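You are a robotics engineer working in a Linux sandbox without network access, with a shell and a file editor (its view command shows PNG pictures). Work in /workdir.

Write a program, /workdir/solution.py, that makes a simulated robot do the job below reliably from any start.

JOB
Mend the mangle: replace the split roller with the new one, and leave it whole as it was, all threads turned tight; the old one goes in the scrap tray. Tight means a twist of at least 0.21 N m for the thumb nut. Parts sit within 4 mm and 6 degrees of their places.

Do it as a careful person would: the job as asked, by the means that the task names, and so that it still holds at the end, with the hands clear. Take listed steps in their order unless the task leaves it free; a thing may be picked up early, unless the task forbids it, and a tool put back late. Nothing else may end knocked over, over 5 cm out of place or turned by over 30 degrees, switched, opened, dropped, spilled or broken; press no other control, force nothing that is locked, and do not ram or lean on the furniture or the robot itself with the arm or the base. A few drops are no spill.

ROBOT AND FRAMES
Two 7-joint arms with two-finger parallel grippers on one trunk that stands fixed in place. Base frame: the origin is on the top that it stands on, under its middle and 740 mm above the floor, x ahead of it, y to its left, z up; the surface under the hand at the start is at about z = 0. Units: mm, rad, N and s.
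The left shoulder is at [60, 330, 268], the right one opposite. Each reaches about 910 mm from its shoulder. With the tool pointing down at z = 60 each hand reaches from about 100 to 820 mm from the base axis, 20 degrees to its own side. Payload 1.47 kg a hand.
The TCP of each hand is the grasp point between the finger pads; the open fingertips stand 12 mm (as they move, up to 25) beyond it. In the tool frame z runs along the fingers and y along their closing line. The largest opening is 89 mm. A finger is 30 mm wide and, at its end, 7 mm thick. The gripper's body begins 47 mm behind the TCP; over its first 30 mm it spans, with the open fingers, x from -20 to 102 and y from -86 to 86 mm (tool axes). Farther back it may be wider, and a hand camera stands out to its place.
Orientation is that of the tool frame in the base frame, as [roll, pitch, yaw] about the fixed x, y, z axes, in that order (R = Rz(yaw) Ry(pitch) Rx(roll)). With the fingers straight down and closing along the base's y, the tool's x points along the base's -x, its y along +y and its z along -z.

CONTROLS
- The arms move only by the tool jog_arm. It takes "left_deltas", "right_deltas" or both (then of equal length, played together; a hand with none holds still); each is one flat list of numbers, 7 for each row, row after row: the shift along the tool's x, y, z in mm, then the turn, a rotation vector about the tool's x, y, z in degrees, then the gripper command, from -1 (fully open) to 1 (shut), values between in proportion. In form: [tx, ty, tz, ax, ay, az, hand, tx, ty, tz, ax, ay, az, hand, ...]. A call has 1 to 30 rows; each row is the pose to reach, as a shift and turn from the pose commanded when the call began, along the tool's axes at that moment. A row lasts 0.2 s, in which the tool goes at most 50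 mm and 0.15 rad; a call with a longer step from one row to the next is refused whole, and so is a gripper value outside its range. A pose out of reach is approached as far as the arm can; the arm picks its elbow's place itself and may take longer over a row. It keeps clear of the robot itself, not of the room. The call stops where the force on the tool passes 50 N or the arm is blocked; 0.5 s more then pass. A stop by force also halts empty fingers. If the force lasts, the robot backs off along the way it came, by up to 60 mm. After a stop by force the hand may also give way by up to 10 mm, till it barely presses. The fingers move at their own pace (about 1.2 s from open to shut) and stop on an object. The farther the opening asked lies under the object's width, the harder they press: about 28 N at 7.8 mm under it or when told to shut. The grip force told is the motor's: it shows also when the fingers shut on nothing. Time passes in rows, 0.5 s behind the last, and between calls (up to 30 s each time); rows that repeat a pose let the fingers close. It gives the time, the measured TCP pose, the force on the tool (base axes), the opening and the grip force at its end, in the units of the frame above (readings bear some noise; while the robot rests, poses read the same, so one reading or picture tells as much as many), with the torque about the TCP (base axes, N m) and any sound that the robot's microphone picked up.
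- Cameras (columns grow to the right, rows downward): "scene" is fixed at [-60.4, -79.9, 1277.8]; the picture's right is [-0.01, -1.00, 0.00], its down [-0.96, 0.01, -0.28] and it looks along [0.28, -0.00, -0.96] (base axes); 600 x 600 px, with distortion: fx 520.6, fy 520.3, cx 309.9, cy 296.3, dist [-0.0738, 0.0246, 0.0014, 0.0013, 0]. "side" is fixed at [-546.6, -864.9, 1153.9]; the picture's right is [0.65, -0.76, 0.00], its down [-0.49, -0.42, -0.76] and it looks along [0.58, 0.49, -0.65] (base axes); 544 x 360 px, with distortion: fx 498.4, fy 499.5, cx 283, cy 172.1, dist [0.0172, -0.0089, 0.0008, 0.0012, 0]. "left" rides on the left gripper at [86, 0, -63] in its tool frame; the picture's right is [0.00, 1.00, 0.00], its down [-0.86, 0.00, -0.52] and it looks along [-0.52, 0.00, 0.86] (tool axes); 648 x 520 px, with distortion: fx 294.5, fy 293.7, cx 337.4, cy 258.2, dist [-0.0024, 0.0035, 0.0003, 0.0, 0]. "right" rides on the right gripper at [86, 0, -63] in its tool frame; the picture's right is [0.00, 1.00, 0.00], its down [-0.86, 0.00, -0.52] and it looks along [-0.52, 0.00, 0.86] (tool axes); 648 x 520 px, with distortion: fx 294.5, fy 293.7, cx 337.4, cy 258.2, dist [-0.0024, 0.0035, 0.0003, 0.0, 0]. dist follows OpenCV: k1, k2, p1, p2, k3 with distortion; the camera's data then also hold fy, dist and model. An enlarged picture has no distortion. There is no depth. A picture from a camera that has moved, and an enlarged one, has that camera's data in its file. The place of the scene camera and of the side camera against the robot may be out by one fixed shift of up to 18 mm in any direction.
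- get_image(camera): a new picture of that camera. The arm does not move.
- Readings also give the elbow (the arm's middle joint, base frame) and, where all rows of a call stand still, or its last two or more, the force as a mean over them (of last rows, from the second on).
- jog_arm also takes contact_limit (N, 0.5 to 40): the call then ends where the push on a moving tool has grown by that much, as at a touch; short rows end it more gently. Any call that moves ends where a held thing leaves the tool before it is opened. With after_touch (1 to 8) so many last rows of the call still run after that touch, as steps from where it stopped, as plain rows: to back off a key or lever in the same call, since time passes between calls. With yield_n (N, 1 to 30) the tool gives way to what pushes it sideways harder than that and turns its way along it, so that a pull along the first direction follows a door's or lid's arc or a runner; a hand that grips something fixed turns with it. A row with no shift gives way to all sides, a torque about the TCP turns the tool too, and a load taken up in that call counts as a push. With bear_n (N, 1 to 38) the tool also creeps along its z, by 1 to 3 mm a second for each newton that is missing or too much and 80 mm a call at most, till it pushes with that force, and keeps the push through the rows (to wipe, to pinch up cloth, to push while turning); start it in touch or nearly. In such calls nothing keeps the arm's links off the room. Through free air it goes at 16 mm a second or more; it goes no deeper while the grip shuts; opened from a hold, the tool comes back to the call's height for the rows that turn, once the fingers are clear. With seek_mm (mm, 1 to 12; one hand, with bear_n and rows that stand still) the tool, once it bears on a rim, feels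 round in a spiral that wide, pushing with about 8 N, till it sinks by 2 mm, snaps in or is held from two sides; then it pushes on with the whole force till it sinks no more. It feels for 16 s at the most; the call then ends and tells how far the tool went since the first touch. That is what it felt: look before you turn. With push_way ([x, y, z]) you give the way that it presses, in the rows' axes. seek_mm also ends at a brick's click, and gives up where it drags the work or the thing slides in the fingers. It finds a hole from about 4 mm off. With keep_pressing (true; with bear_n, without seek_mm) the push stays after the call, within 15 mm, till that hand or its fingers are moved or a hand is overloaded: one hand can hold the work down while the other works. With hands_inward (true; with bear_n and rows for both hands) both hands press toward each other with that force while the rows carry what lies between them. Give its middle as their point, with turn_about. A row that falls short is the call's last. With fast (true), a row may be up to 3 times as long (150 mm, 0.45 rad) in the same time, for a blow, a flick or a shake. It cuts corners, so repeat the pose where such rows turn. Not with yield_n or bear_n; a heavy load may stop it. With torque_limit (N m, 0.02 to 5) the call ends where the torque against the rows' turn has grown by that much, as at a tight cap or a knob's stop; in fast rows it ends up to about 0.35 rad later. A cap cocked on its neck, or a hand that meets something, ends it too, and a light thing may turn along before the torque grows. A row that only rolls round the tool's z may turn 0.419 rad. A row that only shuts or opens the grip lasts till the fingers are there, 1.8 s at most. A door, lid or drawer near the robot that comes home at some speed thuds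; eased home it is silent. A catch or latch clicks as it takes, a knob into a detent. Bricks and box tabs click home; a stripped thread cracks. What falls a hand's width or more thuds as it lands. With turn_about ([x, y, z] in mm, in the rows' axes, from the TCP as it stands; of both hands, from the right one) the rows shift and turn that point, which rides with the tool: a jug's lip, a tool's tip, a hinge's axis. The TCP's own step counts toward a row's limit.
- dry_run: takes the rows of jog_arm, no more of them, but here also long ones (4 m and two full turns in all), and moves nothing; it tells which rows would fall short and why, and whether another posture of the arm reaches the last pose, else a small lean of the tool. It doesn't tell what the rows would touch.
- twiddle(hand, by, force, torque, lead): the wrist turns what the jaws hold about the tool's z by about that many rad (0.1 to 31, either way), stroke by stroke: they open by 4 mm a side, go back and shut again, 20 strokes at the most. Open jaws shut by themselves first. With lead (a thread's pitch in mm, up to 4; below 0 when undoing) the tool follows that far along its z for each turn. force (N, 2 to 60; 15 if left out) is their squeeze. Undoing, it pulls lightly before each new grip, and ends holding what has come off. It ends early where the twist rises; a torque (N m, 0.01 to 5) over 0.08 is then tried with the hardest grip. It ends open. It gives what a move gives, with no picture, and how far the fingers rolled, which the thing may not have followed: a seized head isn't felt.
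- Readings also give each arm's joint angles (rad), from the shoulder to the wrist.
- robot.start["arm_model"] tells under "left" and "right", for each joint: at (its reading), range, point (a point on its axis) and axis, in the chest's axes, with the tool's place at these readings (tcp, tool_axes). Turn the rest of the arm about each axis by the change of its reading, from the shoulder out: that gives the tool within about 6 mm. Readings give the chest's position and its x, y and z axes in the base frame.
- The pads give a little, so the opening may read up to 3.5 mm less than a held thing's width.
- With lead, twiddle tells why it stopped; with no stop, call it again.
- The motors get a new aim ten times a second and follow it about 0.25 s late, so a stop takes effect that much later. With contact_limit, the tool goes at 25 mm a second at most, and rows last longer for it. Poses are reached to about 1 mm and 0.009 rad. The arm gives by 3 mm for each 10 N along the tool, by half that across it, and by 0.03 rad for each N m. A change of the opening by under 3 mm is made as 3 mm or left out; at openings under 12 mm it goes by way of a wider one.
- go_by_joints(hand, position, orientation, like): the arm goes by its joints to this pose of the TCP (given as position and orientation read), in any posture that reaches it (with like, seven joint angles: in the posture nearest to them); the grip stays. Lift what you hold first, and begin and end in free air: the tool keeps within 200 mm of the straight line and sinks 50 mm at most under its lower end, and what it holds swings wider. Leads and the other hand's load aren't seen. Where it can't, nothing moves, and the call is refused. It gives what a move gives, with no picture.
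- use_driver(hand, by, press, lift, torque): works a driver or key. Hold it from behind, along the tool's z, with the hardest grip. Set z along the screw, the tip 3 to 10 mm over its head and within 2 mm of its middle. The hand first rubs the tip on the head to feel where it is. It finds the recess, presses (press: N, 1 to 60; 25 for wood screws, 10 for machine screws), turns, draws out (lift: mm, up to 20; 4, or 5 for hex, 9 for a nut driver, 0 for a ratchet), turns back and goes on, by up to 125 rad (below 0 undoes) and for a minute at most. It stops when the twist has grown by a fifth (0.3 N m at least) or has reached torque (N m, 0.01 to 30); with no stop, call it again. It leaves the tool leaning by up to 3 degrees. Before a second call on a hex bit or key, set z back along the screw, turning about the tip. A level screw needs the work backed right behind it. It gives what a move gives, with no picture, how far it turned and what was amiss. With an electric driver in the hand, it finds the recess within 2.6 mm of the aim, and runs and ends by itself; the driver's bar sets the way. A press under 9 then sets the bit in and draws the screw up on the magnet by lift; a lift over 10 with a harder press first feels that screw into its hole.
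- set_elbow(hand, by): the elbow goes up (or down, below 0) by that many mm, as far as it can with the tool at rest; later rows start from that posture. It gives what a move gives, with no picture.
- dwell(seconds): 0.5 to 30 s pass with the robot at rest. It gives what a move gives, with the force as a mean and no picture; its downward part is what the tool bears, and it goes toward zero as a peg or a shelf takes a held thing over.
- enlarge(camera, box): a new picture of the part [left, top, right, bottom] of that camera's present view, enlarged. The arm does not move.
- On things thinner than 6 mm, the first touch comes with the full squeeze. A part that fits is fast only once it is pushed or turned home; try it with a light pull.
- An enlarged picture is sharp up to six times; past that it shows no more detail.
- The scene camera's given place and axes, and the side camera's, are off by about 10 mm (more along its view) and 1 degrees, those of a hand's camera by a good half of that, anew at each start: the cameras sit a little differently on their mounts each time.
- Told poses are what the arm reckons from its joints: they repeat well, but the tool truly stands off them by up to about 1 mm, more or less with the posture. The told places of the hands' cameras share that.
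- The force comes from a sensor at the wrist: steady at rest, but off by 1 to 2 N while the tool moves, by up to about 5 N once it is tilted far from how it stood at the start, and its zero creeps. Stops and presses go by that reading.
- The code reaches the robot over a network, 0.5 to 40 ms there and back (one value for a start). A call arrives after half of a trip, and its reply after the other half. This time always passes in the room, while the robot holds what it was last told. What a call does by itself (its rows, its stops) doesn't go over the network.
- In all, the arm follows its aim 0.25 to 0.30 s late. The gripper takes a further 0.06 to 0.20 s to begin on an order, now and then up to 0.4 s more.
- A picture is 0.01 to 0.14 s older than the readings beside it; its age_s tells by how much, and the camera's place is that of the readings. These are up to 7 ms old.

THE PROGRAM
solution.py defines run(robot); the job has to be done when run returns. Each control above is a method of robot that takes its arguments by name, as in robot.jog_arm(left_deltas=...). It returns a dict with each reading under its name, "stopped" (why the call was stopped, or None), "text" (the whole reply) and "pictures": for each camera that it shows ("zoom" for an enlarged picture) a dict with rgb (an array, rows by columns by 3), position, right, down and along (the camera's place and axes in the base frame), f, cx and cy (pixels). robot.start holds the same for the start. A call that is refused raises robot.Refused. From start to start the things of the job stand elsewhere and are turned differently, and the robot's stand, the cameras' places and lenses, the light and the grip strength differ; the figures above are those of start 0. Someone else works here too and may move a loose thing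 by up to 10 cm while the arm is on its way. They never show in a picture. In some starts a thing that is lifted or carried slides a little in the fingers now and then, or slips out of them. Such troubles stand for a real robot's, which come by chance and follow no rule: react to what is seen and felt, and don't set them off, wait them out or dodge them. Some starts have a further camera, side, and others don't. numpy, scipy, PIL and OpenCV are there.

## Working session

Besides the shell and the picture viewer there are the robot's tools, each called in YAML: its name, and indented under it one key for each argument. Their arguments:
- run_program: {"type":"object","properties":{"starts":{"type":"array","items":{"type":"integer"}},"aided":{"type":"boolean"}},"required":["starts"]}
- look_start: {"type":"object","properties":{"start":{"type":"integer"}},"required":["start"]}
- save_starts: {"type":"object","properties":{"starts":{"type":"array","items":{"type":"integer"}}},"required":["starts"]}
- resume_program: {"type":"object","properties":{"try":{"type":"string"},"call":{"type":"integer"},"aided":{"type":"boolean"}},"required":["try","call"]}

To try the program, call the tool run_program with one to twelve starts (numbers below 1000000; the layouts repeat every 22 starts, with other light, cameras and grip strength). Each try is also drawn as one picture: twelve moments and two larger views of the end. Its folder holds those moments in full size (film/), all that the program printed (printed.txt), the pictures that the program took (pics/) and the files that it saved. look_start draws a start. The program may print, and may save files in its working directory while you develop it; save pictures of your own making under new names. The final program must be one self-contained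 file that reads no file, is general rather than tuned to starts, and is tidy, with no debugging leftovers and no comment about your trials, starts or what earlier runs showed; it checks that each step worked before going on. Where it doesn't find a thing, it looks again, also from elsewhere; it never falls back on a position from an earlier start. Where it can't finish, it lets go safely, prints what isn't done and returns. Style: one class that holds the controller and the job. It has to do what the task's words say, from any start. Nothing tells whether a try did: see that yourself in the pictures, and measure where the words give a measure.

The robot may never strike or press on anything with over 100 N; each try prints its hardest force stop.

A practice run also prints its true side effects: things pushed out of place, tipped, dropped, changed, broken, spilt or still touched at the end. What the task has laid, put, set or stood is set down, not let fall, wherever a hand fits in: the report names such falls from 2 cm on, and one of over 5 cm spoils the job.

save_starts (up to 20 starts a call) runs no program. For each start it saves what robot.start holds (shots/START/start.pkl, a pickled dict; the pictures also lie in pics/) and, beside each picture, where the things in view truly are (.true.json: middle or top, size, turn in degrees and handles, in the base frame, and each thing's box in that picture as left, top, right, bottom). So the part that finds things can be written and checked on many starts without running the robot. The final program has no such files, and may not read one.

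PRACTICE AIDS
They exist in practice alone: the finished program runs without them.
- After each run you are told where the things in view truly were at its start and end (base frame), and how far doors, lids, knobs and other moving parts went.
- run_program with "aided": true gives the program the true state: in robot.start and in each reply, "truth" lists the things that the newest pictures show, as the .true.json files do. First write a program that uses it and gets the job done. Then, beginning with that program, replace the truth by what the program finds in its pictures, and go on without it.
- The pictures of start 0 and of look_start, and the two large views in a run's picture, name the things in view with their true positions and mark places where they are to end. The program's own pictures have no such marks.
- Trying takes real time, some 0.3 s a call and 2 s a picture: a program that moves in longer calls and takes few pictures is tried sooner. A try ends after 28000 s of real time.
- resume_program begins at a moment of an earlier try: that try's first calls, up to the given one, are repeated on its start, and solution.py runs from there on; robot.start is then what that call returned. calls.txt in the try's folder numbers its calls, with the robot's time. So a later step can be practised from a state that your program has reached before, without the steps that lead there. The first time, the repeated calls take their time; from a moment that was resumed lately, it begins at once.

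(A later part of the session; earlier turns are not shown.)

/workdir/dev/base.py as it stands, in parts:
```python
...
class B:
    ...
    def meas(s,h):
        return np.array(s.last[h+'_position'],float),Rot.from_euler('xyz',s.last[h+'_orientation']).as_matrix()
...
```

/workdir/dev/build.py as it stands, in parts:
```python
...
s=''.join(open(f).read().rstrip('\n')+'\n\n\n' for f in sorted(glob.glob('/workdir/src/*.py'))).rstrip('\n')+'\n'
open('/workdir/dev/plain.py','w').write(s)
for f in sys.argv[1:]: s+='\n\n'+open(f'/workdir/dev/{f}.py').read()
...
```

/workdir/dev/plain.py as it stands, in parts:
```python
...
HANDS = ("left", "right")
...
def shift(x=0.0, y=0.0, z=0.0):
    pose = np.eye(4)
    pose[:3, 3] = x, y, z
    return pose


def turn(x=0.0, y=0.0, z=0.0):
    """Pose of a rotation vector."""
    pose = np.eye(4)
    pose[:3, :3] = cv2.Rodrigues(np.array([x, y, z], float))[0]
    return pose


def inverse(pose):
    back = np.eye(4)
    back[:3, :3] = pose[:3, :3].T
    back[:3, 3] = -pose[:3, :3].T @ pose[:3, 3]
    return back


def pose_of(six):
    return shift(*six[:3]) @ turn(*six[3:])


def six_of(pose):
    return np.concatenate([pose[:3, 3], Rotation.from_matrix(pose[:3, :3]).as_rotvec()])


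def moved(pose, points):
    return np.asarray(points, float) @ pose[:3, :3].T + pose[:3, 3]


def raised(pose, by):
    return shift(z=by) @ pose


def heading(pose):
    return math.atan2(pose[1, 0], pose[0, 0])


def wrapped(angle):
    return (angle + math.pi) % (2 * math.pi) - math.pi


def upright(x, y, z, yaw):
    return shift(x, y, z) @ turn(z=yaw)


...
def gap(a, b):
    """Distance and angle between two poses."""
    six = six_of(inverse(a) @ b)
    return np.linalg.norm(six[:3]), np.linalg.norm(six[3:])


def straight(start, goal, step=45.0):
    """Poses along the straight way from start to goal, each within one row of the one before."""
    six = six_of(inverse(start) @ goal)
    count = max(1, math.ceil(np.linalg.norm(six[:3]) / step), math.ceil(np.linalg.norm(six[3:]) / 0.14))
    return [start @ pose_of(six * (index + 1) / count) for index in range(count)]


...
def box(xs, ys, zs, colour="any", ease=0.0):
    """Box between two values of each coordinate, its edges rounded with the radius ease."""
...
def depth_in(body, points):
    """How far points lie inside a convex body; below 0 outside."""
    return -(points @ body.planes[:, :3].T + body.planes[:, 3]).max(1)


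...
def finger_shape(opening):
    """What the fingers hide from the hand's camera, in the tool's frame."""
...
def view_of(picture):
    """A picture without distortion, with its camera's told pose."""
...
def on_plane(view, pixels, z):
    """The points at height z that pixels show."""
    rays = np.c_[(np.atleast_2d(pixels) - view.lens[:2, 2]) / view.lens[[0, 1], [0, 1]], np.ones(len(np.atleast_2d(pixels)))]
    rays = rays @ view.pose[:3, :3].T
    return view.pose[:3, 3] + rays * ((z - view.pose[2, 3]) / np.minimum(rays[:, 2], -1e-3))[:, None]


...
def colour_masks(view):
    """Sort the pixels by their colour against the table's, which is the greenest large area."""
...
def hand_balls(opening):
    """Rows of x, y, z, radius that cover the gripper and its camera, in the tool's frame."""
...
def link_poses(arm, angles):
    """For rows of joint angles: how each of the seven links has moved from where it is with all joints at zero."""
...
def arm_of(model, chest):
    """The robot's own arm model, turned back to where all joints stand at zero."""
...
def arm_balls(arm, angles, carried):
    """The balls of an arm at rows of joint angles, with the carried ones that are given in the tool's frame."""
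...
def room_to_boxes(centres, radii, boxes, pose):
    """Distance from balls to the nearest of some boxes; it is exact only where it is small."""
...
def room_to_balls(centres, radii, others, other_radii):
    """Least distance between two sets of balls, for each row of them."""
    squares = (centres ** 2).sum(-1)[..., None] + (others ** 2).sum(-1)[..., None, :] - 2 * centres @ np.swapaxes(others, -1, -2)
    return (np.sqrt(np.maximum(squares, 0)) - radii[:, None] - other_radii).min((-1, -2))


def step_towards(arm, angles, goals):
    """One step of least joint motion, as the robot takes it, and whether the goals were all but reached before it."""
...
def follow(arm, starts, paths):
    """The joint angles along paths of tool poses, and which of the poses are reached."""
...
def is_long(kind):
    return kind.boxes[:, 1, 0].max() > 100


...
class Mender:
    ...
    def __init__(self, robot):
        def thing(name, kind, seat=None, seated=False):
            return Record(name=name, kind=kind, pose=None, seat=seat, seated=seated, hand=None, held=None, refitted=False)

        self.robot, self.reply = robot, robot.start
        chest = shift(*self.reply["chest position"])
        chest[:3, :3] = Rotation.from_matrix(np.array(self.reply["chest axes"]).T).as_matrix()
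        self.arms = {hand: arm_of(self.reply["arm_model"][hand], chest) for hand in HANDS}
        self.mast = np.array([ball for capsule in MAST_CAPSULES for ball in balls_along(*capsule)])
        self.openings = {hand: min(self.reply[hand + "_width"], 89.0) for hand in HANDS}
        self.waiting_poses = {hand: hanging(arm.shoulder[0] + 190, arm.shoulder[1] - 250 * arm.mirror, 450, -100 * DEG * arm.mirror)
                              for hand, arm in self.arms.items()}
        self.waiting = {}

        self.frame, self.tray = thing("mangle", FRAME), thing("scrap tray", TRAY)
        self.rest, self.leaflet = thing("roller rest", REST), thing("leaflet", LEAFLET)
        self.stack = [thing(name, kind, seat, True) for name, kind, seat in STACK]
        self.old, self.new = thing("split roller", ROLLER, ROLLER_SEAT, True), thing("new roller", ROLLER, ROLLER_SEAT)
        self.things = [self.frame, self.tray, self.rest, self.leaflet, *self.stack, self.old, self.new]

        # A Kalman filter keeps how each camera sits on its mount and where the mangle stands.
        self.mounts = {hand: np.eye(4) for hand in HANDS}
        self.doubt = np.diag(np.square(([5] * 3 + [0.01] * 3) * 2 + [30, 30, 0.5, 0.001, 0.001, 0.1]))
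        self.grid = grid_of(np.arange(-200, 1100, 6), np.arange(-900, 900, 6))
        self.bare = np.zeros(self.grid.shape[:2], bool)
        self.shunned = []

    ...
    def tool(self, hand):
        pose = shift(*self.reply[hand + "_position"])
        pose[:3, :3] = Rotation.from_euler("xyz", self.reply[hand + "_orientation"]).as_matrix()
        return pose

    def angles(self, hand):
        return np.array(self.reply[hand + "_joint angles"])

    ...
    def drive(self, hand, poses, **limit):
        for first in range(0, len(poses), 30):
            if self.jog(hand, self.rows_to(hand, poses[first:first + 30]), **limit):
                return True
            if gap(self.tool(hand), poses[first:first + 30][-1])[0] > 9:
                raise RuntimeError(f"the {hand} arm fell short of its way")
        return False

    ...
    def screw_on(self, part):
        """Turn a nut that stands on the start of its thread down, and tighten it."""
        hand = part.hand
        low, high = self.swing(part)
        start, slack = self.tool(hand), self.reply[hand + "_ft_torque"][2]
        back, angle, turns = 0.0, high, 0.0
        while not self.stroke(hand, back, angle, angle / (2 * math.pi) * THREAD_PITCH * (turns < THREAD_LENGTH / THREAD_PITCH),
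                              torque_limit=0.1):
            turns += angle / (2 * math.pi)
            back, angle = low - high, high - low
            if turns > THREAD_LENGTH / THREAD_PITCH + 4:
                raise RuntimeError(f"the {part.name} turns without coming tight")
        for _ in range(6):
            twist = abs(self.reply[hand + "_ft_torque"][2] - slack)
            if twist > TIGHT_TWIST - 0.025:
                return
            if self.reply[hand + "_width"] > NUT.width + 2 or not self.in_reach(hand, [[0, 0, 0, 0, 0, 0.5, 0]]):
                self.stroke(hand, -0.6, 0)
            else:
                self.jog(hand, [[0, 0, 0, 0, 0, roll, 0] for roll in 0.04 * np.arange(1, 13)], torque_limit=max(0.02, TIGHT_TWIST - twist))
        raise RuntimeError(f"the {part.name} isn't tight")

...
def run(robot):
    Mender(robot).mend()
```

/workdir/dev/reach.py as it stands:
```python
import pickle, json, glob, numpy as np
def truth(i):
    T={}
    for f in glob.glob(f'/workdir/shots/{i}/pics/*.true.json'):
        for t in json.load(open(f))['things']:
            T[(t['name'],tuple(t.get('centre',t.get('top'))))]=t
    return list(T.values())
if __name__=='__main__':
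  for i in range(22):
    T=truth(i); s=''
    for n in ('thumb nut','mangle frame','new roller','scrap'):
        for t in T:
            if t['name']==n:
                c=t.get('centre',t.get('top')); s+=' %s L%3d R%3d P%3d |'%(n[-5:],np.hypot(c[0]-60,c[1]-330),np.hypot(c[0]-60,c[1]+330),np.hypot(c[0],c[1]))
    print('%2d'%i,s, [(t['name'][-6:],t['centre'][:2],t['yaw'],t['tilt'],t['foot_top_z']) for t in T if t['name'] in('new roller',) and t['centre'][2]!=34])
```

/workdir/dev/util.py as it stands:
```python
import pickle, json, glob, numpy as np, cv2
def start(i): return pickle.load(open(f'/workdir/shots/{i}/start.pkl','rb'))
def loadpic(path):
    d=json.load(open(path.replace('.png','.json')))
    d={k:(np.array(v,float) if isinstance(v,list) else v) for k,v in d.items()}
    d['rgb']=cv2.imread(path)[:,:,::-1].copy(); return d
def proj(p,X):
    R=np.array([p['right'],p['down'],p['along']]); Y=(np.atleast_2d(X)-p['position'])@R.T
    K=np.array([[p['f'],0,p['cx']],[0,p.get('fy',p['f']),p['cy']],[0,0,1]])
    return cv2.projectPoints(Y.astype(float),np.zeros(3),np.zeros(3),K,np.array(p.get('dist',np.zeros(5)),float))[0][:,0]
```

View /workdir/pics/m.png

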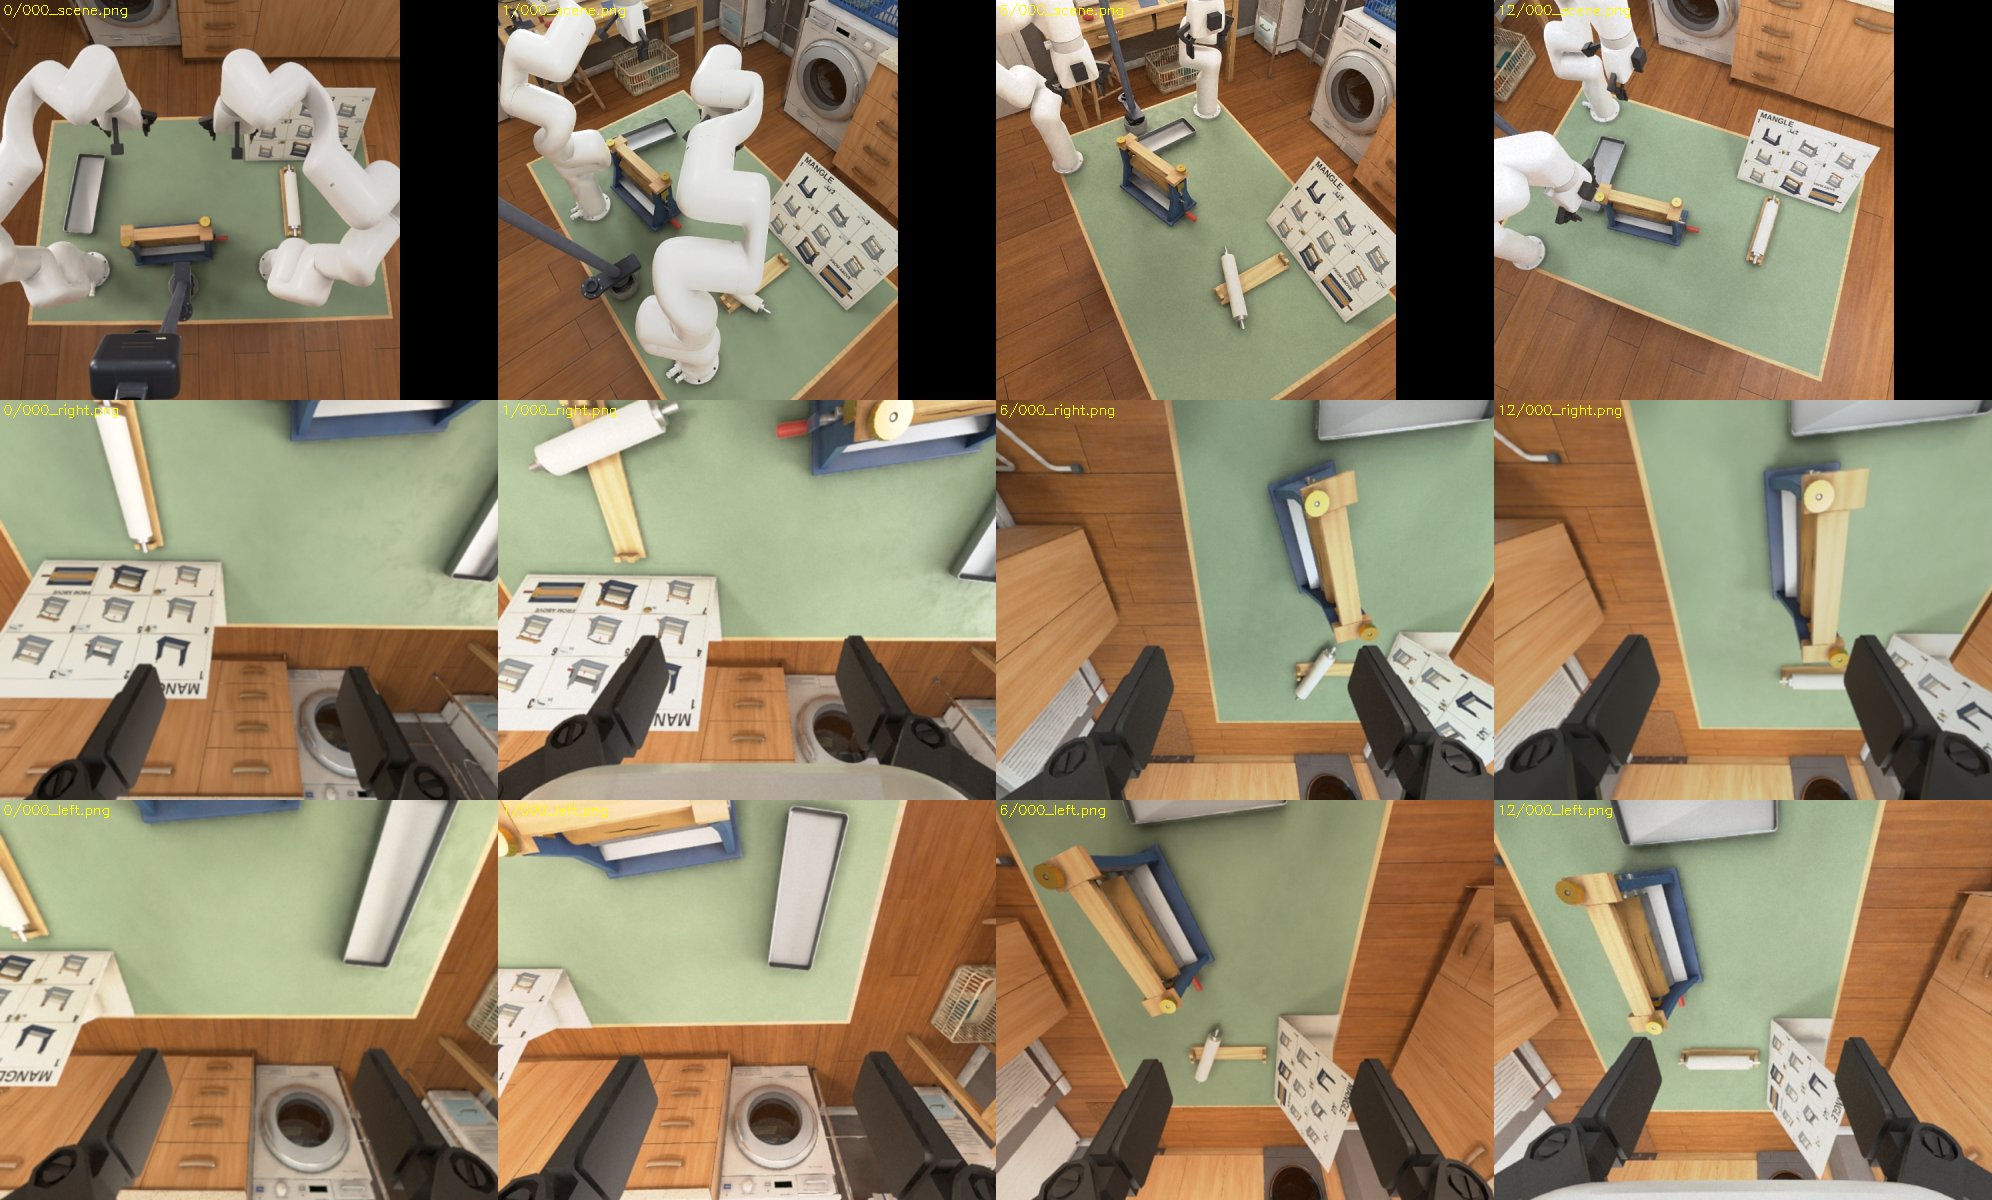

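```bash
cd /workdir; python3 - <<'E'
import sys; sys.path.insert(0,'dev')
from reach import truth
from util import start
import plain as P, numpy as np, cv2
for i in range(22):
    T={t['name']:t for t in truth(i)}
    s=start(i)
    pts=[]
    for h in P.HANDS:
        v=P.view_of(s['pictures'][h]); m=P.colour_masks(v)['table']; m=cv2.morphologyEx(m,cv2.MORPH_OPEN,np.ones((9,9)))
        y,x=np.nonzero(m[::4,::4]); pts.append(P.on_plane(v,np.c_[x,y]*4.,0))
    pts=np.concatenate(pts)
    f=lambda n: (T[n].get('centre',T[n].get('top')),T[n]['yaw'],T[n].get('size')) if n in T else None
    print(i,'M',f('mangle frame')[:2],'N',f('new roller')[:2],'L',f('mangle leaflet'),'R',f('roller rest'),'T',f('scrap')[:2],'tab',pts.min(0)[:2].round(),pts.max(0)[:2].round())
E
```

```text
0 M ([151.0, 39.0, 117.0], -86.0) N ([300.0, -400.0, 34.0], 0.0) L None R None T ([345.0, 371.0, 4.0], -96.0) tab [ 180. -719.] [671. 543.]
1 M ([237.0, 245.0, 117.0], -83.0) N ([273.0, -229.0, 30.0], -72.0) L None R None T ([370.0, 516.0, 4.0], -97.0) tab [ 191. -557.] [706. 679.]
2 M ([227.0, 246.0, 117.0], -100.0) N ([350.0, -250.0, 34.0], 0.0) L None R None T ([365.0, 474.0, 4.0], -91.0) tab [ 140. -561.] [701. 692.]
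3 M ([190.0, 4.0, 117.0], -98.0) N ([300.0, -300.0, 34.0], 0.0) L None R None T ([308.0, 412.0, 4.0], -71.0) tab [ 145. -610.] [647. 631.]
4 M ([175.0, 55.0, 117.0], -92.0) N ([300.0, -300.0, 34.0], 0.0) L None R None T ([294.0, 433.0, 4.0], -70.0) tab [ 187. -619.] [650. 622.]
5 M ([168.0, 10.0, 117.0], -79.0) N ([216.0, -437.0, 29.0], 83.0) L None R None T ([317.0, 306.0, 4.0], -106.0) tab [ 132. -714.] [657. 540.]
6 M ([396.0, -76.0, 117.0], 20.0) N ([850.0, -21.0, 30.0], 160.0) L None R None T ([143.0, 51.0, 4.0], 5.0) tab [ 147. -369.] [1139.  408.]
7 M ([169.0, -98.0, 117.0], -74.0) N ([226.0, -475.0, 30.0], -69.0) L ([564.0, -550.0, 133.0], -90.0, [420.0, 193.0, 265.0]) R ([300.0, -500.0, 19.0], -90.0, [60.0, 260.0, 37.0]) T ([340.0, 275.0, 4.0], -73.0) tab [ 149. -801.] [649. 425.]
8 M ([176.0, -29.0, 117.0], -82.0) N ([350.0, -350.0, 34.0], 0.0) L None R None T ([367.0, 339.0, 4.0], -95.0) tab [ 143. -663.] [690. 565.]
9 M ([177.0, -35.0, 117.0], -81.0) N ([300.0, -400.0, 34.0], 0.0) L ([565.0, -450.0, 133.0], -90.0, [420.0, 193.0, 265.0]) R None T ([294.0, 338.0, 4.0], -85.0) tab [ 201. -709.] [645. 540.]
10 M ([442.0, -121.0, 117.0], -8.0) N ([814.0, -61.0, 34.0], 83.0) L None R None T ([165.0, 62.0, 4.0], -11.0) tab [ 158. -366.] [1156.  409.]
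11 M ([230.0, 90.0, 117.0], -115.0) N ([350.0, -250.0, 34.0], 0.0) L None R None T ([363.0, 516.0, 4.0], -82.0) tab [ 112. -574.] [687. 680.]
12 M ([429.0, -61.0, 117.0], 6.0) N ([850.0, 50.0, 34.0], 90.0) L None R None T ([180.0, 50.0, 4.0], 5.0) tab [ 171. -369.] [1152.  410.]
13 M ([208.0, 19.0, 117.0], -115.0) N ([350.0, -250.0, 34.0], 0.0) L None R None T ([338.0, 480.0, 4.0], -87.0) tab [ 182. -568.] [714. 681.]
14 M ([184.0, -27.0, 117.0], -80.0) N ([300.0, -400.0, 34.0], 0.0) L None R None T ([300.0, 367.0, 4.0], -96.0) tab [ 142. -722.] [647. 526.]
15 M ([190.0, -96.0, 117.0], -70.0) N ([300.0, -400.0, 34.0], 0.0) L None R None T ([318.0, 364.0, 4.0], -71.0) tab [  81. -707.] [650. 546.]
16 M ([482.0, -114.0, 117.0], 15.0) N ([850.0, 50.0, 34.0], 90.0) L None R None T ([143.0, 45.0, 4.0], -5.0) tab [ 143. -367.] [1161.  419.]
17 M ([180.0, 107.0, 117.0], -103.0) N ([300.0, -300.0, 34.0], 0.0) L None R None T ([317.0, 445.0, 4.0], -97.0) tab [ 139. -595.] [654. 649.]
18 M ([187.0, -98.0, 117.0], -81.0) N ([235.0, -461.0, 29.0], -94.0) L None R None T ([312.0, 268.0, 4.0], -112.0) tab [ 149. -809.] [644. 413.]
19 M ([192.0, -105.0, 117.0], -71.0) N ([300.0, -500.0, 34.0], 0.0) L ([567.0, -556.0, 133.0], -90.0, [420.0, 193.0, 265.0]) R ([300.0, -500.0, 19.0], -90.0, [60.0, 260.0, 37.0]) T ([310.0, 217.0, 4.0], -101.0) tab [ 151. -812.] [651. 433.]
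20 M ([185.0, 13.0, 117.0], -98.0) N ([300.0, -400.0, 34.0], 0.0) L None R None T ([312.0, 276.0, 4.0], -100.0) tab [ 160. -722.] [650. 531.]
21 M ([175.0, 18.0, 117.0], -84.0) N ([300.0, -300.0, 34.0], 0.0) L None R None T ([294.0, 456.0, 4.0], -97.0) tab [ 172. -626.] [653. 626.]
```

```bash
cd /workdir; cat > dev/mock.py <<'E'
"""Offline stand-in for the robot: kinematics, crude contacts, crude pictures."""
import sys, time, math, importlib.util, itertools, traceback, os
sys.path.insert(0,'/workdir/dev')
import numpy as np, cv2
cv2.setNumThreads(1)
from scipy.spatial.transform import Rotation
from types import SimpleNamespace as R
spec=importlib.util.spec_from_file_location('plain',os.environ.get('PLAIN','/workdir/dev/plain.py')); P=importlib.util.module_from_spec(spec); spec.loader.exec_module(P)
from reach import truth
from util import start
DEG=math.pi/180
np.set_printoptions(precision=2,suppress=True,linewidth=200)
COL=dict(table=(150,178,135),floor=(150,85,40),blue=(50,70,115),wood=(228,185,120),pale=(222,216,208),brass=(205,175,60),steel=(110,110,112),old=(160,115,50),black=(35,35,33),white=(240,232,228),tray=(195,190,188),red=(190,50,40))
def faces_of(body):
    if not hasattr(body,'faces'):
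        body.faces=[]
        for pl in body.planes:
            on=body.corners[np.abs(body.corners@pl[:3]+pl[3])<1e-2]
            if len(on)<3: continue
            c=on.mean(0); u=on[0]-c; u/=np.linalg.norm(u); v=np.cross(pl[:3],u)
            body.faces.append((on[np.argsort(np.arctan2((on-c)@v,(on-c)@u))],pl))
    return body.faces
class Refused(Exception): pass
class Mock:
    Refused=Refused
    def __init__(s,i,seed=0,trouble=0.0,verbose=False):
        s.rng=np.random.default_rng(seed*100+i); s.st=start(i); s.t=0; s.verbose=verbose; s.trouble=trouble
        s.calls=0; s.pics=0; s.notes=[]; s.cpu=0; s.cpu0=None; s.keep=None
        chest=P.shift(*s.st['chest position']); chest[:3,:3]=Rotation.from_matrix(np.array(s.st['chest axes']).T).as_matrix()
        s.arms={h:P.arm_of(s.st['arm_model'][h],chest) for h in P.HANDS}
        s.q={h:np.array(s.st[h+'_joint angles'],float) for h in P.HANDS}
        s.cmd={h:s.fk(h) for h in P.HANDS}; s.meas=dict(s.cmd)
        s.off={h:P.shift(*s.rng.normal(size=3)*0.4) for h in P.HANDS}
        s.w={h:88.8 for h in P.HANDS}; s.F={h:np.zeros(3) for h in P.HANDS}; s.Tz={h:0.0 for h in P.HANDS}
        s.mount={h:P.pose_of(np.r_[s.rng.normal(size=3)*3.3,s.rng.normal(size=3)*0.006]) for h in P.HANDS}
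        s.cam=P.shift(86,0,-63); s.cam[:3,:3]=Rotation.from_matrix(np.array([[0,1,0],[-0.8555,0,-0.518],[-0.518,0,0.8555]]).T).as_matrix()
        T={t['name']:t for t in truth(i)}; B=i%22 in(6,10,12,16)
        m=T['mangle frame']; s.M=P.upright(*m['centre'][:2],0,m['yaw']*DEG)
        n=T['new roller']; rest={1:(350,-250),5:(300,-400),6:(850,50),7:(300,-500),10:(850,50),18:(300,-500)}.get(i%22,n['centre'][:2])
        s.RT=P.upright(*rest,0,math.pi/2*B); tr=T['scrap']
        def th(name,kind,pose,colour,seat=None): return R(name=name,kind=kind,form=kind.form,pose=pose,colour=colour,seat=seat,hand=None,held=None,turns=0.0,threaded=False,twist=0.0)
        s.things=[th('frame',P.FRAME,s.M,'pale'),th('tray',P.TRAY,P.upright(*tr['top'][:2],0,(tr['yaw']+90)*DEG),'tray'),th('rest',P.REST,s.RT,'wood'),
                  th('leaflet',P.LEAFLET,s.RT@P.upright(265,-50,0,-math.pi/2),'pale')]
        for name,kind,seat in P.STACK:
            s.things.append(th(name,kind,s.M@seat,{id(P.NUT):'brass',id(P.BAR):'wood',id(P.SPRING):'steel',id(P.BLOCK):'brass'}[id(kind)],seat))
            if kind is P.NUT: s.things[-1].threaded=True; s.things[-1].twist=0.25
        s.things+=[th('old',P.ROLLER,s.M@P.ROLLER_SEAT,'old',P.ROLLER_SEAT),th('new',P.ROLLER,P.upright(*n['centre'],n['yaw']*DEG),'pale',P.ROLLER_SEAT)]
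        s.table=P.box((-420,350),(-310,940),(-20,0)); s.floor=P.box((-3000,3000),(-3000,3000),(-760,-740))
        s.start=s.reply(pictures=P.HANDS); s.start['arm_model']=s.st['arm_model']; s.cpu0=time.process_time()
    def note(s,text):
        if not s.notes or s.notes[-1][1][:30]!=text[:30]:
            s.notes.append((s.calls,text)); print('   !! call',s.calls,'t %.0f'%s.t,text)
    def fk(s,h,q=None): return P.link_poses(s.arms[h],s.q[h] if q is None else q)[6]@s.arms[h].tool
    def true(s,h): return s.off[h]@s.meas[h]
    def held(s,h): return next((t for t in s.things if t.hand==h),None)
    def enter(s):
        d=time.process_time()-s.cpu0; s.cpu+=d; s.t+=min(d,30); s.calls+=1
        if s.verbose and d>3: print('      cpu %.1f before call'%d,s.calls)
    def reply(s,stopped=None,text='',pictures=()):
        r=dict(stopped=stopped,t=s.t,text=text,pictures={h:s.render(h) for h in pictures})
        r['chest position']=s.st['chest position']; r['chest axes']=s.st['chest axes']
        for h in P.HANDS:
            r[h+'_position']=list(s.meas[h][:3,3].round(1)); r[h+'_orientation']=list(Rotation.from_matrix(s.meas[h][:3,:3]).as_euler('xyz').round(3))
            t=s.held(h); f=s.F[h]-(P.UP*t.kind.weight if t and not t.threaded else 0)
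            r[h+'_force']=list(f+s.rng.normal(size=3)*0.25); r[h+'_ft_torque']=[0,0,round(s.Tz[h]+s.rng.normal()*0.005,2)]
            r[h+'_width']=round(s.w[h],1); r[h+'_finger_force']=28.0 if t else 0.0; r[h+'_joint angles']=list(s.q[h].round(3))
        s.cpu0=time.process_time()
        return r
    # pictures
    def render(s,h):
        s.pics+=1
        W,H,f,cx,cy=648,520,294.5,337.4,258.2; C=s.true(h)@s.cam@s.mount[h]; back=P.inverse(C)
        img=np.zeros((H,W,3),np.float32); inv=np.zeros((H,W),np.float32); X=(np.arange(W,dtype=np.float32)-cx)/f; Y=(np.arange(H,dtype=np.float32)-cy)/f
        light=np.array([0.3,0.2,0.93])
        def draw(body,pose,colour):
            T=back@pose
            for pts,pl in faces_of(body):
                n=T[:3,:3]@pl[:3]; d=pl[3]-n@T[:3,3]
                if d<=0: continue
                q=P.moved(T,pts)
                if q[:,2].min()<8:
                    if q[:,2].max()<8: continue
                    out=[]
                    for a,b in zip(q,np.roll(q,-1,0)):
                        if a[2]>=8: out.append(a)
                        if (a[2]>=8)!=(b[2]>=8): out.append(a+(b-a)*(8-a[2])/(b[2]-a[2]))
                    q=np.array(out)
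                px=q[:,:2]/q[:,2:]*f+(cx,cy)
                x0,y0=np.maximum(np.floor(px.min(0)).astype(int)-1,0); x1,y1=np.minimum(np.ceil(px.max(0)).astype(int)+2,(W,H))
                if x1<=x0 or y1<=y0: continue
                xs=np.arange(x0,x1,dtype=np.float32)[None]; ys=np.arange(y0,y1,dtype=np.float32)[:,None]
                e=np.roll(px,-1,0)-px; L=np.linalg.norm(e,axis=1); sg=np.sign((px[:,0]*e[:,1]-px[:,1]*e[:,0]).sum())
                m=np.ones((y1-y0,x1-x0),bool)
                for p,v,l in zip(px,e,L):
                    if l>1e-6: m&=(np.float32(sg*v[0]/l)*(ys-np.float32(p[1]))-np.float32(sg*v[1]/l)*(xs-np.float32(p[0])))>=-0.01
                z=-(n[0]*X[None,x0:x1]+n[1]*Y[y0:y1,None]+n[2])/d
                m&=z>inv[y0:y1,x0:x1]
                inv[y0:y1,x0:x1][m]=z[m]; img[y0:y1,x0:x1][m]=np.array(COL[colour])*(0.72+0.28*(pose[:3,:3]@pl[:3])@light)
        draw(s.floor,np.eye(4),'floor'); draw(s.table,s.RT,'table')
        for t in s.things:
            for b in t.form.solids:
                c=t.colour
                if t.name=='frame': c=b.colour or ('steel' if b.radius<20 else 'pale')
                elif t.kind is P.ROLLER and b.colour is None: c='steel'
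                draw(b,t.pose,c)
        for b in P.finger_shape(s.w[h]).solids[:6]: draw(b,s.true(h),'black')
        for g in P.HANDS:
            balls=P.arm_balls(s.arms[g],s.q[g],P.hand_balls(s.w[g]) if g!=h else np.zeros((0,4)))
            for c,r,l in zip(P.moved(back,balls.centres),balls.radii,balls.links):
                if c[2]>r+20 and (g!=h or l<4):
                    u,v=c[:2]/c[2]*f+(cx,cy); rr=r*f/c[2]; x0,y0,x1,y1=max(0,int(u-rr)),max(0,int(v-rr)),min(W,int(u+rr)+1),min(H,int(v+rr)+1)
                    if x1>x0 and y1>y0:
                        m=(np.hypot(np.arange(x0,x1)[None]-u,np.arange(y0,y1)[:,None]-v)<rr)&(1/(c[2]-r/2)>inv[y0:y1,x0:x1])
                        inv[y0:y1,x0:x1][m]=1/(c[2]-r/2); img[y0:y1,x0:x1][m]=COL['white']
        img=cv2.GaussianBlur(img,(0,0),0.8)+s.rng.standard_normal((H,W,3),np.float32)*2
        told=s.meas[h]@s.cam; rgb=np.clip(img,0,255).astype(np.uint8)
        if s.keep: cv2.imwrite(f'{s.keep}/{s.calls:03d}_{h}.png',rgb[:,:,::-1])
        return dict(rgb=rgb,position=told[:3,3],right=told[:3,0],down=told[:3,1],along=told[:3,2],f=f,cx=cx,cy=cy)
    def get_image(s,camera):
        s.enter(); s.t+=0.05; return s.reply(pictures=[camera])
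    def dwell(s,seconds):
        s.enter(); s.t+=seconds; return s.reply()
    # physics
    def support(s,t,pose):
        """height at which the part's origin is stopped"""
        L=P.inverse(s.M)@pose
        if abs(L[0,3])<150 and abs(L[1,3])<80 and t.seat is not None:
            seats=[x.seat for x in s.things if x.kind is t.kind]
            ends=[[e,0,0] for e in (-120,120)] if P.is_long(t.kind) else [[0,0,0]] if t.kind is P.NUT else [[e,0,0] for e in (-12,12)]
            miss=min(np.abs(P.moved(L,ends)[::d,:2]-P.moved(seat,ends)[:,:2]).max() for seat in seats for d in ((1,-1) if P.is_long(t.kind) else (1,)))
            if t.inside or miss<t.kind.play*1.2:
                if L[2,3]<t.kind.entry-0.3: t.inside=True
                if L[2,3]>t.kind.entry+0.3: t.inside=False
                return t.seat[2,3]+6*(t.kind is P.NUT)
            return t.kind.entry
        L=P.inverse(s.things[1].pose)@pose
        if abs(L[0,3])<155 and abs(L[1,3])<55: return t.kind.stand+4
        return t.kind.stand
    def fingers(s,h,g):
        want=(1-g)*44.5; t=s.held(h); T=s.true(h); w0=s.w[h]
        if t and want>t.kind.width+0.5:
            t.hand=None; s.F[h]=np.zeros(3); s.Tz[h]=0
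            if not t.threaded: s.land(t)
            t=None
        if t: return 0
        s.w[h]=want
        for t in s.things[4:]:
            L=P.inverse(T)@t.pose; c=P.moved(L,(0,0,t.kind.pinch))
            if t.hand is None and want<t.kind.width<=w0+1 and abs(c[1])<8 and abs(c[0])<(100 if P.is_long(t.kind) else 12) and -5<c[2]<26:
                if t.name.endswith('spring') and s.things[6].hand is None and P.gap(s.things[6].pose,s.M@s.things[6].seat)[0]<5: continue
                yaw=0 if t.kind is P.NUT else P.wrapped(2*(P.heading(L)-t.kind.headings[0]))/2
                if abs(yaw)>0.3: continue
                inside=P.gap(t.pose,s.M@t.seat)[0]<12 or t.threaded
                t.inside=inside
                if abs(c[1])>3 or abs(yaw)>0.05: s.note(f'sloppy grip of {t.name}: {c} {yaw:.3f}')
                if not t.threaded: L=P.shift(c[0],0,c[2])@P.turn(z=-yaw*(t.kind is not P.ROLLER))@P.shift(*-c)@L
                t.hand,t.held=h,L; s.w[h]=t.kind.width; break
        return abs(s.w[h]-w0)/75+0.25 if abs(s.w[h]-w0)>1 else 0
    def land(s,t):
        z=s.support(t,t.pose)
        if t.name=='new' and P.gap(t.pose,s.RT)[0]<60: z=34
        if t.pose[2,3]-z>3: s.note(f'{t.name} fell {t.pose[2,3]-z:.0f}')
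        t.pose=P.upright(*t.pose[:2,3],z,P.heading(t.pose))
        if t.inside and t.kind is P.NUT: t.threaded,t.turns,t.twist=True,6.0,0.0
    def step(s,h,goal,rolled):
        arm=s.arms[h]; q=s.q[h][None]
        for _ in range(4): q,ok=P.step_towards(arm,q,goal[None])
        lim=np.array(s.st['arm_model'][h]['range']).T; q=np.clip(q[0],lim[0]+0.02,lim[1]-0.02); q[3]=max(q[3],0.45)
        s.q[h]=q; pose=s.fk(h); short=P.gap(pose,goal)[0]>3 or P.gap(pose,goal)[1]>0.05
        pose=pose@P.pose_of(np.r_[s.rng.normal(size=3)*0.22,s.rng.normal(size=3)*0.001]); s.F[h]=np.zeros(3); t=s.held(h)
        if t:
            want=s.off[h]@pose@t.held
            if t.kind is P.NUT and not t.threaded and t.inside and want[2,3]<224.5 and rolled>0: t.threaded,t.turns,t.twist=True,6.0,0.0
            if t.threaded:
                t.turns-=rolled/2/math.pi
                t.twist=max(0,-t.turns*2*math.pi*0.6); s.Tz[h]=t.twist
                seat=min((s.M@x.seat for x in s.things if x.kind is P.NUT),key=lambda x:P.gap(x,t.pose)[0])
                t.pose=P.raised(seat,min(6,max(t.turns,0))); d=t.pose[:3,3]-want[:3,3]
                if t.turns>6 and d[2]<-0.3: t.threaded=False; t.pose=want
                else: s.F[h]=d*(6.7,6.7,3.3); pose=P.shift(*d)@pose
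            else:
                pen=s.support(t,want)-want[2,3]
                if pen>0: s.F[h]=np.array([0,0,3.3*pen]); pose=P.raised(pose,pen); want=P.raised(want,pen)
                t.pose=want
        s.meas[h]=pose
        return short
    def check(s,h):
        t=s.held(h); b=P.arm_balls(s.arms[h],s.q[h],P.hand_balls(s.w[h])); mv=b.links>0
        if (b.centres[:,2]-b.radii)[mv].min()<-1: s.note(f'{h} hits table')
        for x in s.things:
            if x.hand is None:
                room=P.room_to_boxes(b.centres,b.radii,x.kind.boxes,x.pose)
                if room[mv].min()<(-3.4 if x.kind is P.NUT or x.kind is P.BLOCK else -1.5): s.note(f'{h} link {b.links[mv][room[mv].argmin()]} hits {x.name} by {-room[mv].min():.1f}')
                if t and not t.inside and not t.threaded:
                    pts=P.moved(P.inverse(x.pose)@t.pose,t.form.points[::5])
                    d=max(P.depth_in(body,pts).max() for body in x.form.solids)
                    if d>3.2: s.note(f'{t.name} hits {x.name} by {d:.1f}')
        o=P.HANDS[1-P.HANDS.index(h)]; ob=P.arm_balls(s.arms[o],s.q[o],P.hand_balls(s.w[o]))
        if P.room_to_balls(b.centres[mv],b.radii[mv],ob.centres,ob.radii)<0: s.note('arms meet')
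    def rows(s,left_deltas,right_deltas,limit=True):
        h='left' if left_deltas is not None else 'right'; rows=np.array(left_deltas or right_deltas,float).reshape(-1,7)
        if not 1<=len(rows)<=30 or np.abs(rows[:,6]).max()>1 or not np.isfinite(rows).all(): raise Refused(f'bad rows {len(rows)} {rows[:,6]}')
        poses=[P.pose_of(np.r_[r[:3],r[3:6]*DEG]) for r in rows]
        for a,b in zip([np.eye(4)]+poses,poses):
            six=P.six_of(P.inverse(a)@b); roll=np.linalg.norm(six[3:5])<1e-3
            if limit and (np.linalg.norm(six[:3])>50 or np.linalg.norm(six[3:])>(0.419 if roll else 0.15)): raise Refused(f'long step {six}')
        return h,rows,poses
    def jog_arm(s,left_deltas=None,right_deltas=None,contact_limit=None,torque_limit=None):
        s.enter(); h,rows,poses=s.rows(left_deltas,right_deltas); base=s.cmd[h]; f0=s.F[h].copy(); t0=s.Tz[h]; stopped=None; text=''; prev=np.eye(4); t_in=s.t
        for r,rel in zip(rows,poses):
            six=P.six_of(P.inverse(prev)@rel); d=np.linalg.norm(six[:3]); wait=s.fingers(h,r[6])
            s.t+=max(0.2,d/25*(contact_limit is not None),wait*(d<1e-6 and np.linalg.norm(six[3:])<1e-6))
            n=max(1,math.ceil(d/0.5) if contact_limit else 1,math.ceil(abs(six[5])/0.03) if torque_limit else 1)
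            for k in range(1,n+1):
                goal=base@prev@P.pose_of(six*k/n)
                if s.step(h,goal,six[5]/n): text='fell short'; s.note(f'{h} fell short')
                s.cmd[h]=goal if not text else s.fk(h)
                if np.linalg.norm(s.F[h])>50: stopped='force'; s.note('force stop')
                if contact_limit and np.linalg.norm(s.F[h]-f0)>contact_limit and np.linalg.norm(s.F[h])>np.linalg.norm(f0): stopped='contact'
                if torque_limit and s.Tz[h]-t0>torque_limit: stopped='torque'
                if stopped: break
            prev=rel; s.check(h); t=s.held(h)
            if t and not t.inside and not t.threaded and d>20 and s.rng.random()<s.trouble:
                if s.rng.random()<0.5: s.note(f'(trouble) {t.name} slips out'); t.hand=None; s.w[h]=0; s.land(t)
                else: s.note(f'(trouble) {t.name} slides'); t.held=P.shift(*s.rng.uniform(-4,4,3)*(1,0,0.5))@P.turn(y=s.rng.uniform(-.06,.06))@t.held
            if not t and d>20 and s.meas[h][2,3]>300 and s.rng.random()<s.trouble/5:
                loose=[x for x in s.things[4:] if x.hand is None and x.pose[2,3]<25]
                if loose: x=loose[s.rng.integers(len(loose))]; x.pose=P.shift(*s.rng.uniform(-40,40,2))@x.pose@P.turn(z=s.rng.uniform(-.4,.4)); s.note(f'(trouble) {x.name} moved')
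            if stopped: break
        s.t+=0.5+0.5*bool(stopped)
        if s.verbose>1: print(f'      {s.calls} t {s.t:.1f} +{s.t-t_in:.1f} {h} {len(rows)} rows ->',s.meas[h][:3,3].round(1),'yaw %.0f'%(P.heading(s.meas[h])/DEG),'w',round(s.w[h]),stopped or '',[f.name for f in traceback.extract_stack()[:-1] if f.name not in('jog','drive','<module>','run','mend','one')][-3:])
        return s.reply(stopped,text)
    def dry_run(s,left_deltas=None,right_deltas=None):
        s.enter(); h,rows,poses=s.rows(left_deltas,right_deltas,False); poses=[s.cmd[h]@p for p in poses]
        path=[p for a,b in zip([s.cmd[h]]+poses,poses) for p in P.straight(a,b)]
        return s.reply(text='every row is in reach' if P.follow(s.arms[h],s.q[h],[path])[1].all() else 'row would fall short')
    def go_by_joints(s,hand,position,orientation,like=None):
        s.enter(); goal=P.shift(*position); goal[:3,:3]=Rotation.from_euler('xyz',orientation).as_matrix(); q=np.array(like)[None]
        for _ in range(10): q,ok=P.step_towards(s.arms[hand],q,goal[None])
        if not ok[0]: raise Refused('no posture')
        for qq in np.linspace(s.q[hand],q[0],20): s.q[hand]=qq; s.step(hand,s.fk(hand),0); s.check(hand)
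        s.cmd[hand]=goal; s.t+=3.5
        if s.verbose>1: print(f'      {s.calls} t {s.t:.1f} {hand} by joints',q[0])
        return s.reply()
    def verdict(s):
        bad=[]
        for t in s.things[4:]:
            if t.name=='old':
                if np.abs(P.moved(P.inverse(s.things[1].pose),t.pose[:3,3])-(0,0,26)).max()>15: bad.append('old')
            elif min(P.gap(s.M@x.seat,t.pose)[0] for x in s.things if x.kind is t.kind)>4 or t.hand: bad.append(t.name)
            elif t.kind is P.NUT and t.twist<0.23: bad.append('loose')
        return bad
def one(i,seed=0,trouble=0.0,verbose=0,keep=None):
    m=Mock(i,seed,trouble,verbose); m.keep=keep; t=time.time()
    if verbose<1: P.print=lambda x:None if x.startswith('Done') else print('   ',m.calls,x)
    else: P.print=lambda x:print(f'  [{m.calls} t {m.t:.0f} cpu {m.cpu:.0f}]',x)
    try: P.run(m)
    except Exception: traceback.print_exc()
    print(f'== start {i}: bad {m.verdict()} notes {len(m.notes)} sim {m.t:.0f} cpu {m.cpu:.0f} calls {m.calls} pics {m.pics} real {time.time()-t:.0f}',flush=True)
    return m
if __name__=='__main__':
    import argparse; a=argparse.ArgumentParser(); a.add_argument('starts',type=int,nargs='*'); a.add_argument('-v',type=int,default=0); a.add_argument('-s',type=int,default=0); a.add_argument('-t',type=float,default=0); a.add_argument('-k'); a=a.parse_args()
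    if a.k: os.system(f'rm -rf {a.k}; mkdir -p {a.k}')
    for i in a.starts: one(i,a.s,a.t,a.v,a.k)
E
export OMP_NUM_THREADS=1 OPENBLAS_NUM_THREADS=1; timeout 500 python3 dev/mock.py 0 -v 2 -k /tmp/mk 2>&1 | tail -60
```

```text
Traceback (most recent call last):
  File "/workdir/dev/mock.py", line 257, in one
    try: P.run(m)
         ~~~~~^^^
  File "/workdir/dev/plain.py", line 1543, in run
    Mender(robot).mend()
    ~~~~~~~~~~~~~~~~~~^^
  File "/workdir/dev/plain.py", line 1531, in mend
    self.bring(*steps[0][:2])
    ~~~~~~~~~~^^^^^^^^^^^^^^^
  File "/workdir/dev/plain.py", line 1512, in bring
    direct = part.hand is None and self.take(part, place)
                                   ~~~~~~~~~^^^^^^^^^^^^^
  File "/workdir/dev/plain.py", line 1275, in take
    taking, tool = self.approach(part, place)
                   ~~~~~~~~~~~~~^^^^^^^^^^^^^
  File "/workdir/dev/plain.py", line 1260, in approach
    peeks = [chain[0] @ shift(x=60 - part.kind.along)] * (is_long(part.kind) and not part.seated)
            ~~~~~~~~~~~~~~~~~~~~~~~~~~~~~~~~~~~~~~~~~~~^~~~~~~~~~~~~~~~~~~~~~~~~~~~~~~~~~~~~~~~~~
TypeError: can't multiply sequence by non-int of type 'numpy.bool'
      1 t 6.6 +6.5 right 30 rows -> [ 300.8 -538.7  452.2] yaw -60 w 89  ['survey', 'step_aside', 'go']
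      2 t 8.5 +1.9 right 7 rows -> [ 249.9 -580.1  450.1] yaw -100 w 89  ['survey', 'step_aside', 'go']
      3 t 15.0 +6.5 left 30 rows -> [306.8 539.3 457.6] yaw 60 w 89  ['survey', 'step_aside', 'go']
      4 t 16.9 +1.9 left 7 rows -> [250.4 580.1 450.2] yaw 100 w 89  ['survey', 'step_aside', 'go']
      7 t 22.1 +4.1 right 18 rows -> [184.2 -29.9 369.2] yaw -60 w 89  ['survey', 'look_at', 'go']
      9 t 26.1 +3.9 right 17 rows -> [184.8 110.  370.2] yaw 60 w 89  ['survey', 'look_at', 'go']
      11 t 30.2 +3.9 right 17 rows -> [ 66.6  39.3 370.2] yaw -180 w 89  ['survey', 'look_at', 'go']
      13 t 36.9 +6.5 right 30 rows -> [ 340.3 -489.9  450.1] yaw -54 w 89  ['go', 'step_aside', 'go']
      14 t 38.8 +1.9 right 7 rows -> [ 250.  -579.7  449.6] yaw -100 w 89  ['go', 'step_aside', 'go']
      15 t 42.7 +3.9 left 17 rows -> [191.9 111.8 369.3] yaw 60 w 89  ['survey', 'look_at', 'go']
      17 t 46.8 +3.9 left 17 rows -> [192.4 -33.4 369.9] yaw -60 w 89  ['survey', 'look_at', 'go']
      19 t 50.9 +3.9 left 17 rows -> [ 67.2  39.3 370.1] yaw -180 w 89  ['survey', 'look_at', 'go']
== start 0: bad ['old', 'new'] notes 0 sim 51 cpu 2 calls 20 pics 10 real 5
```

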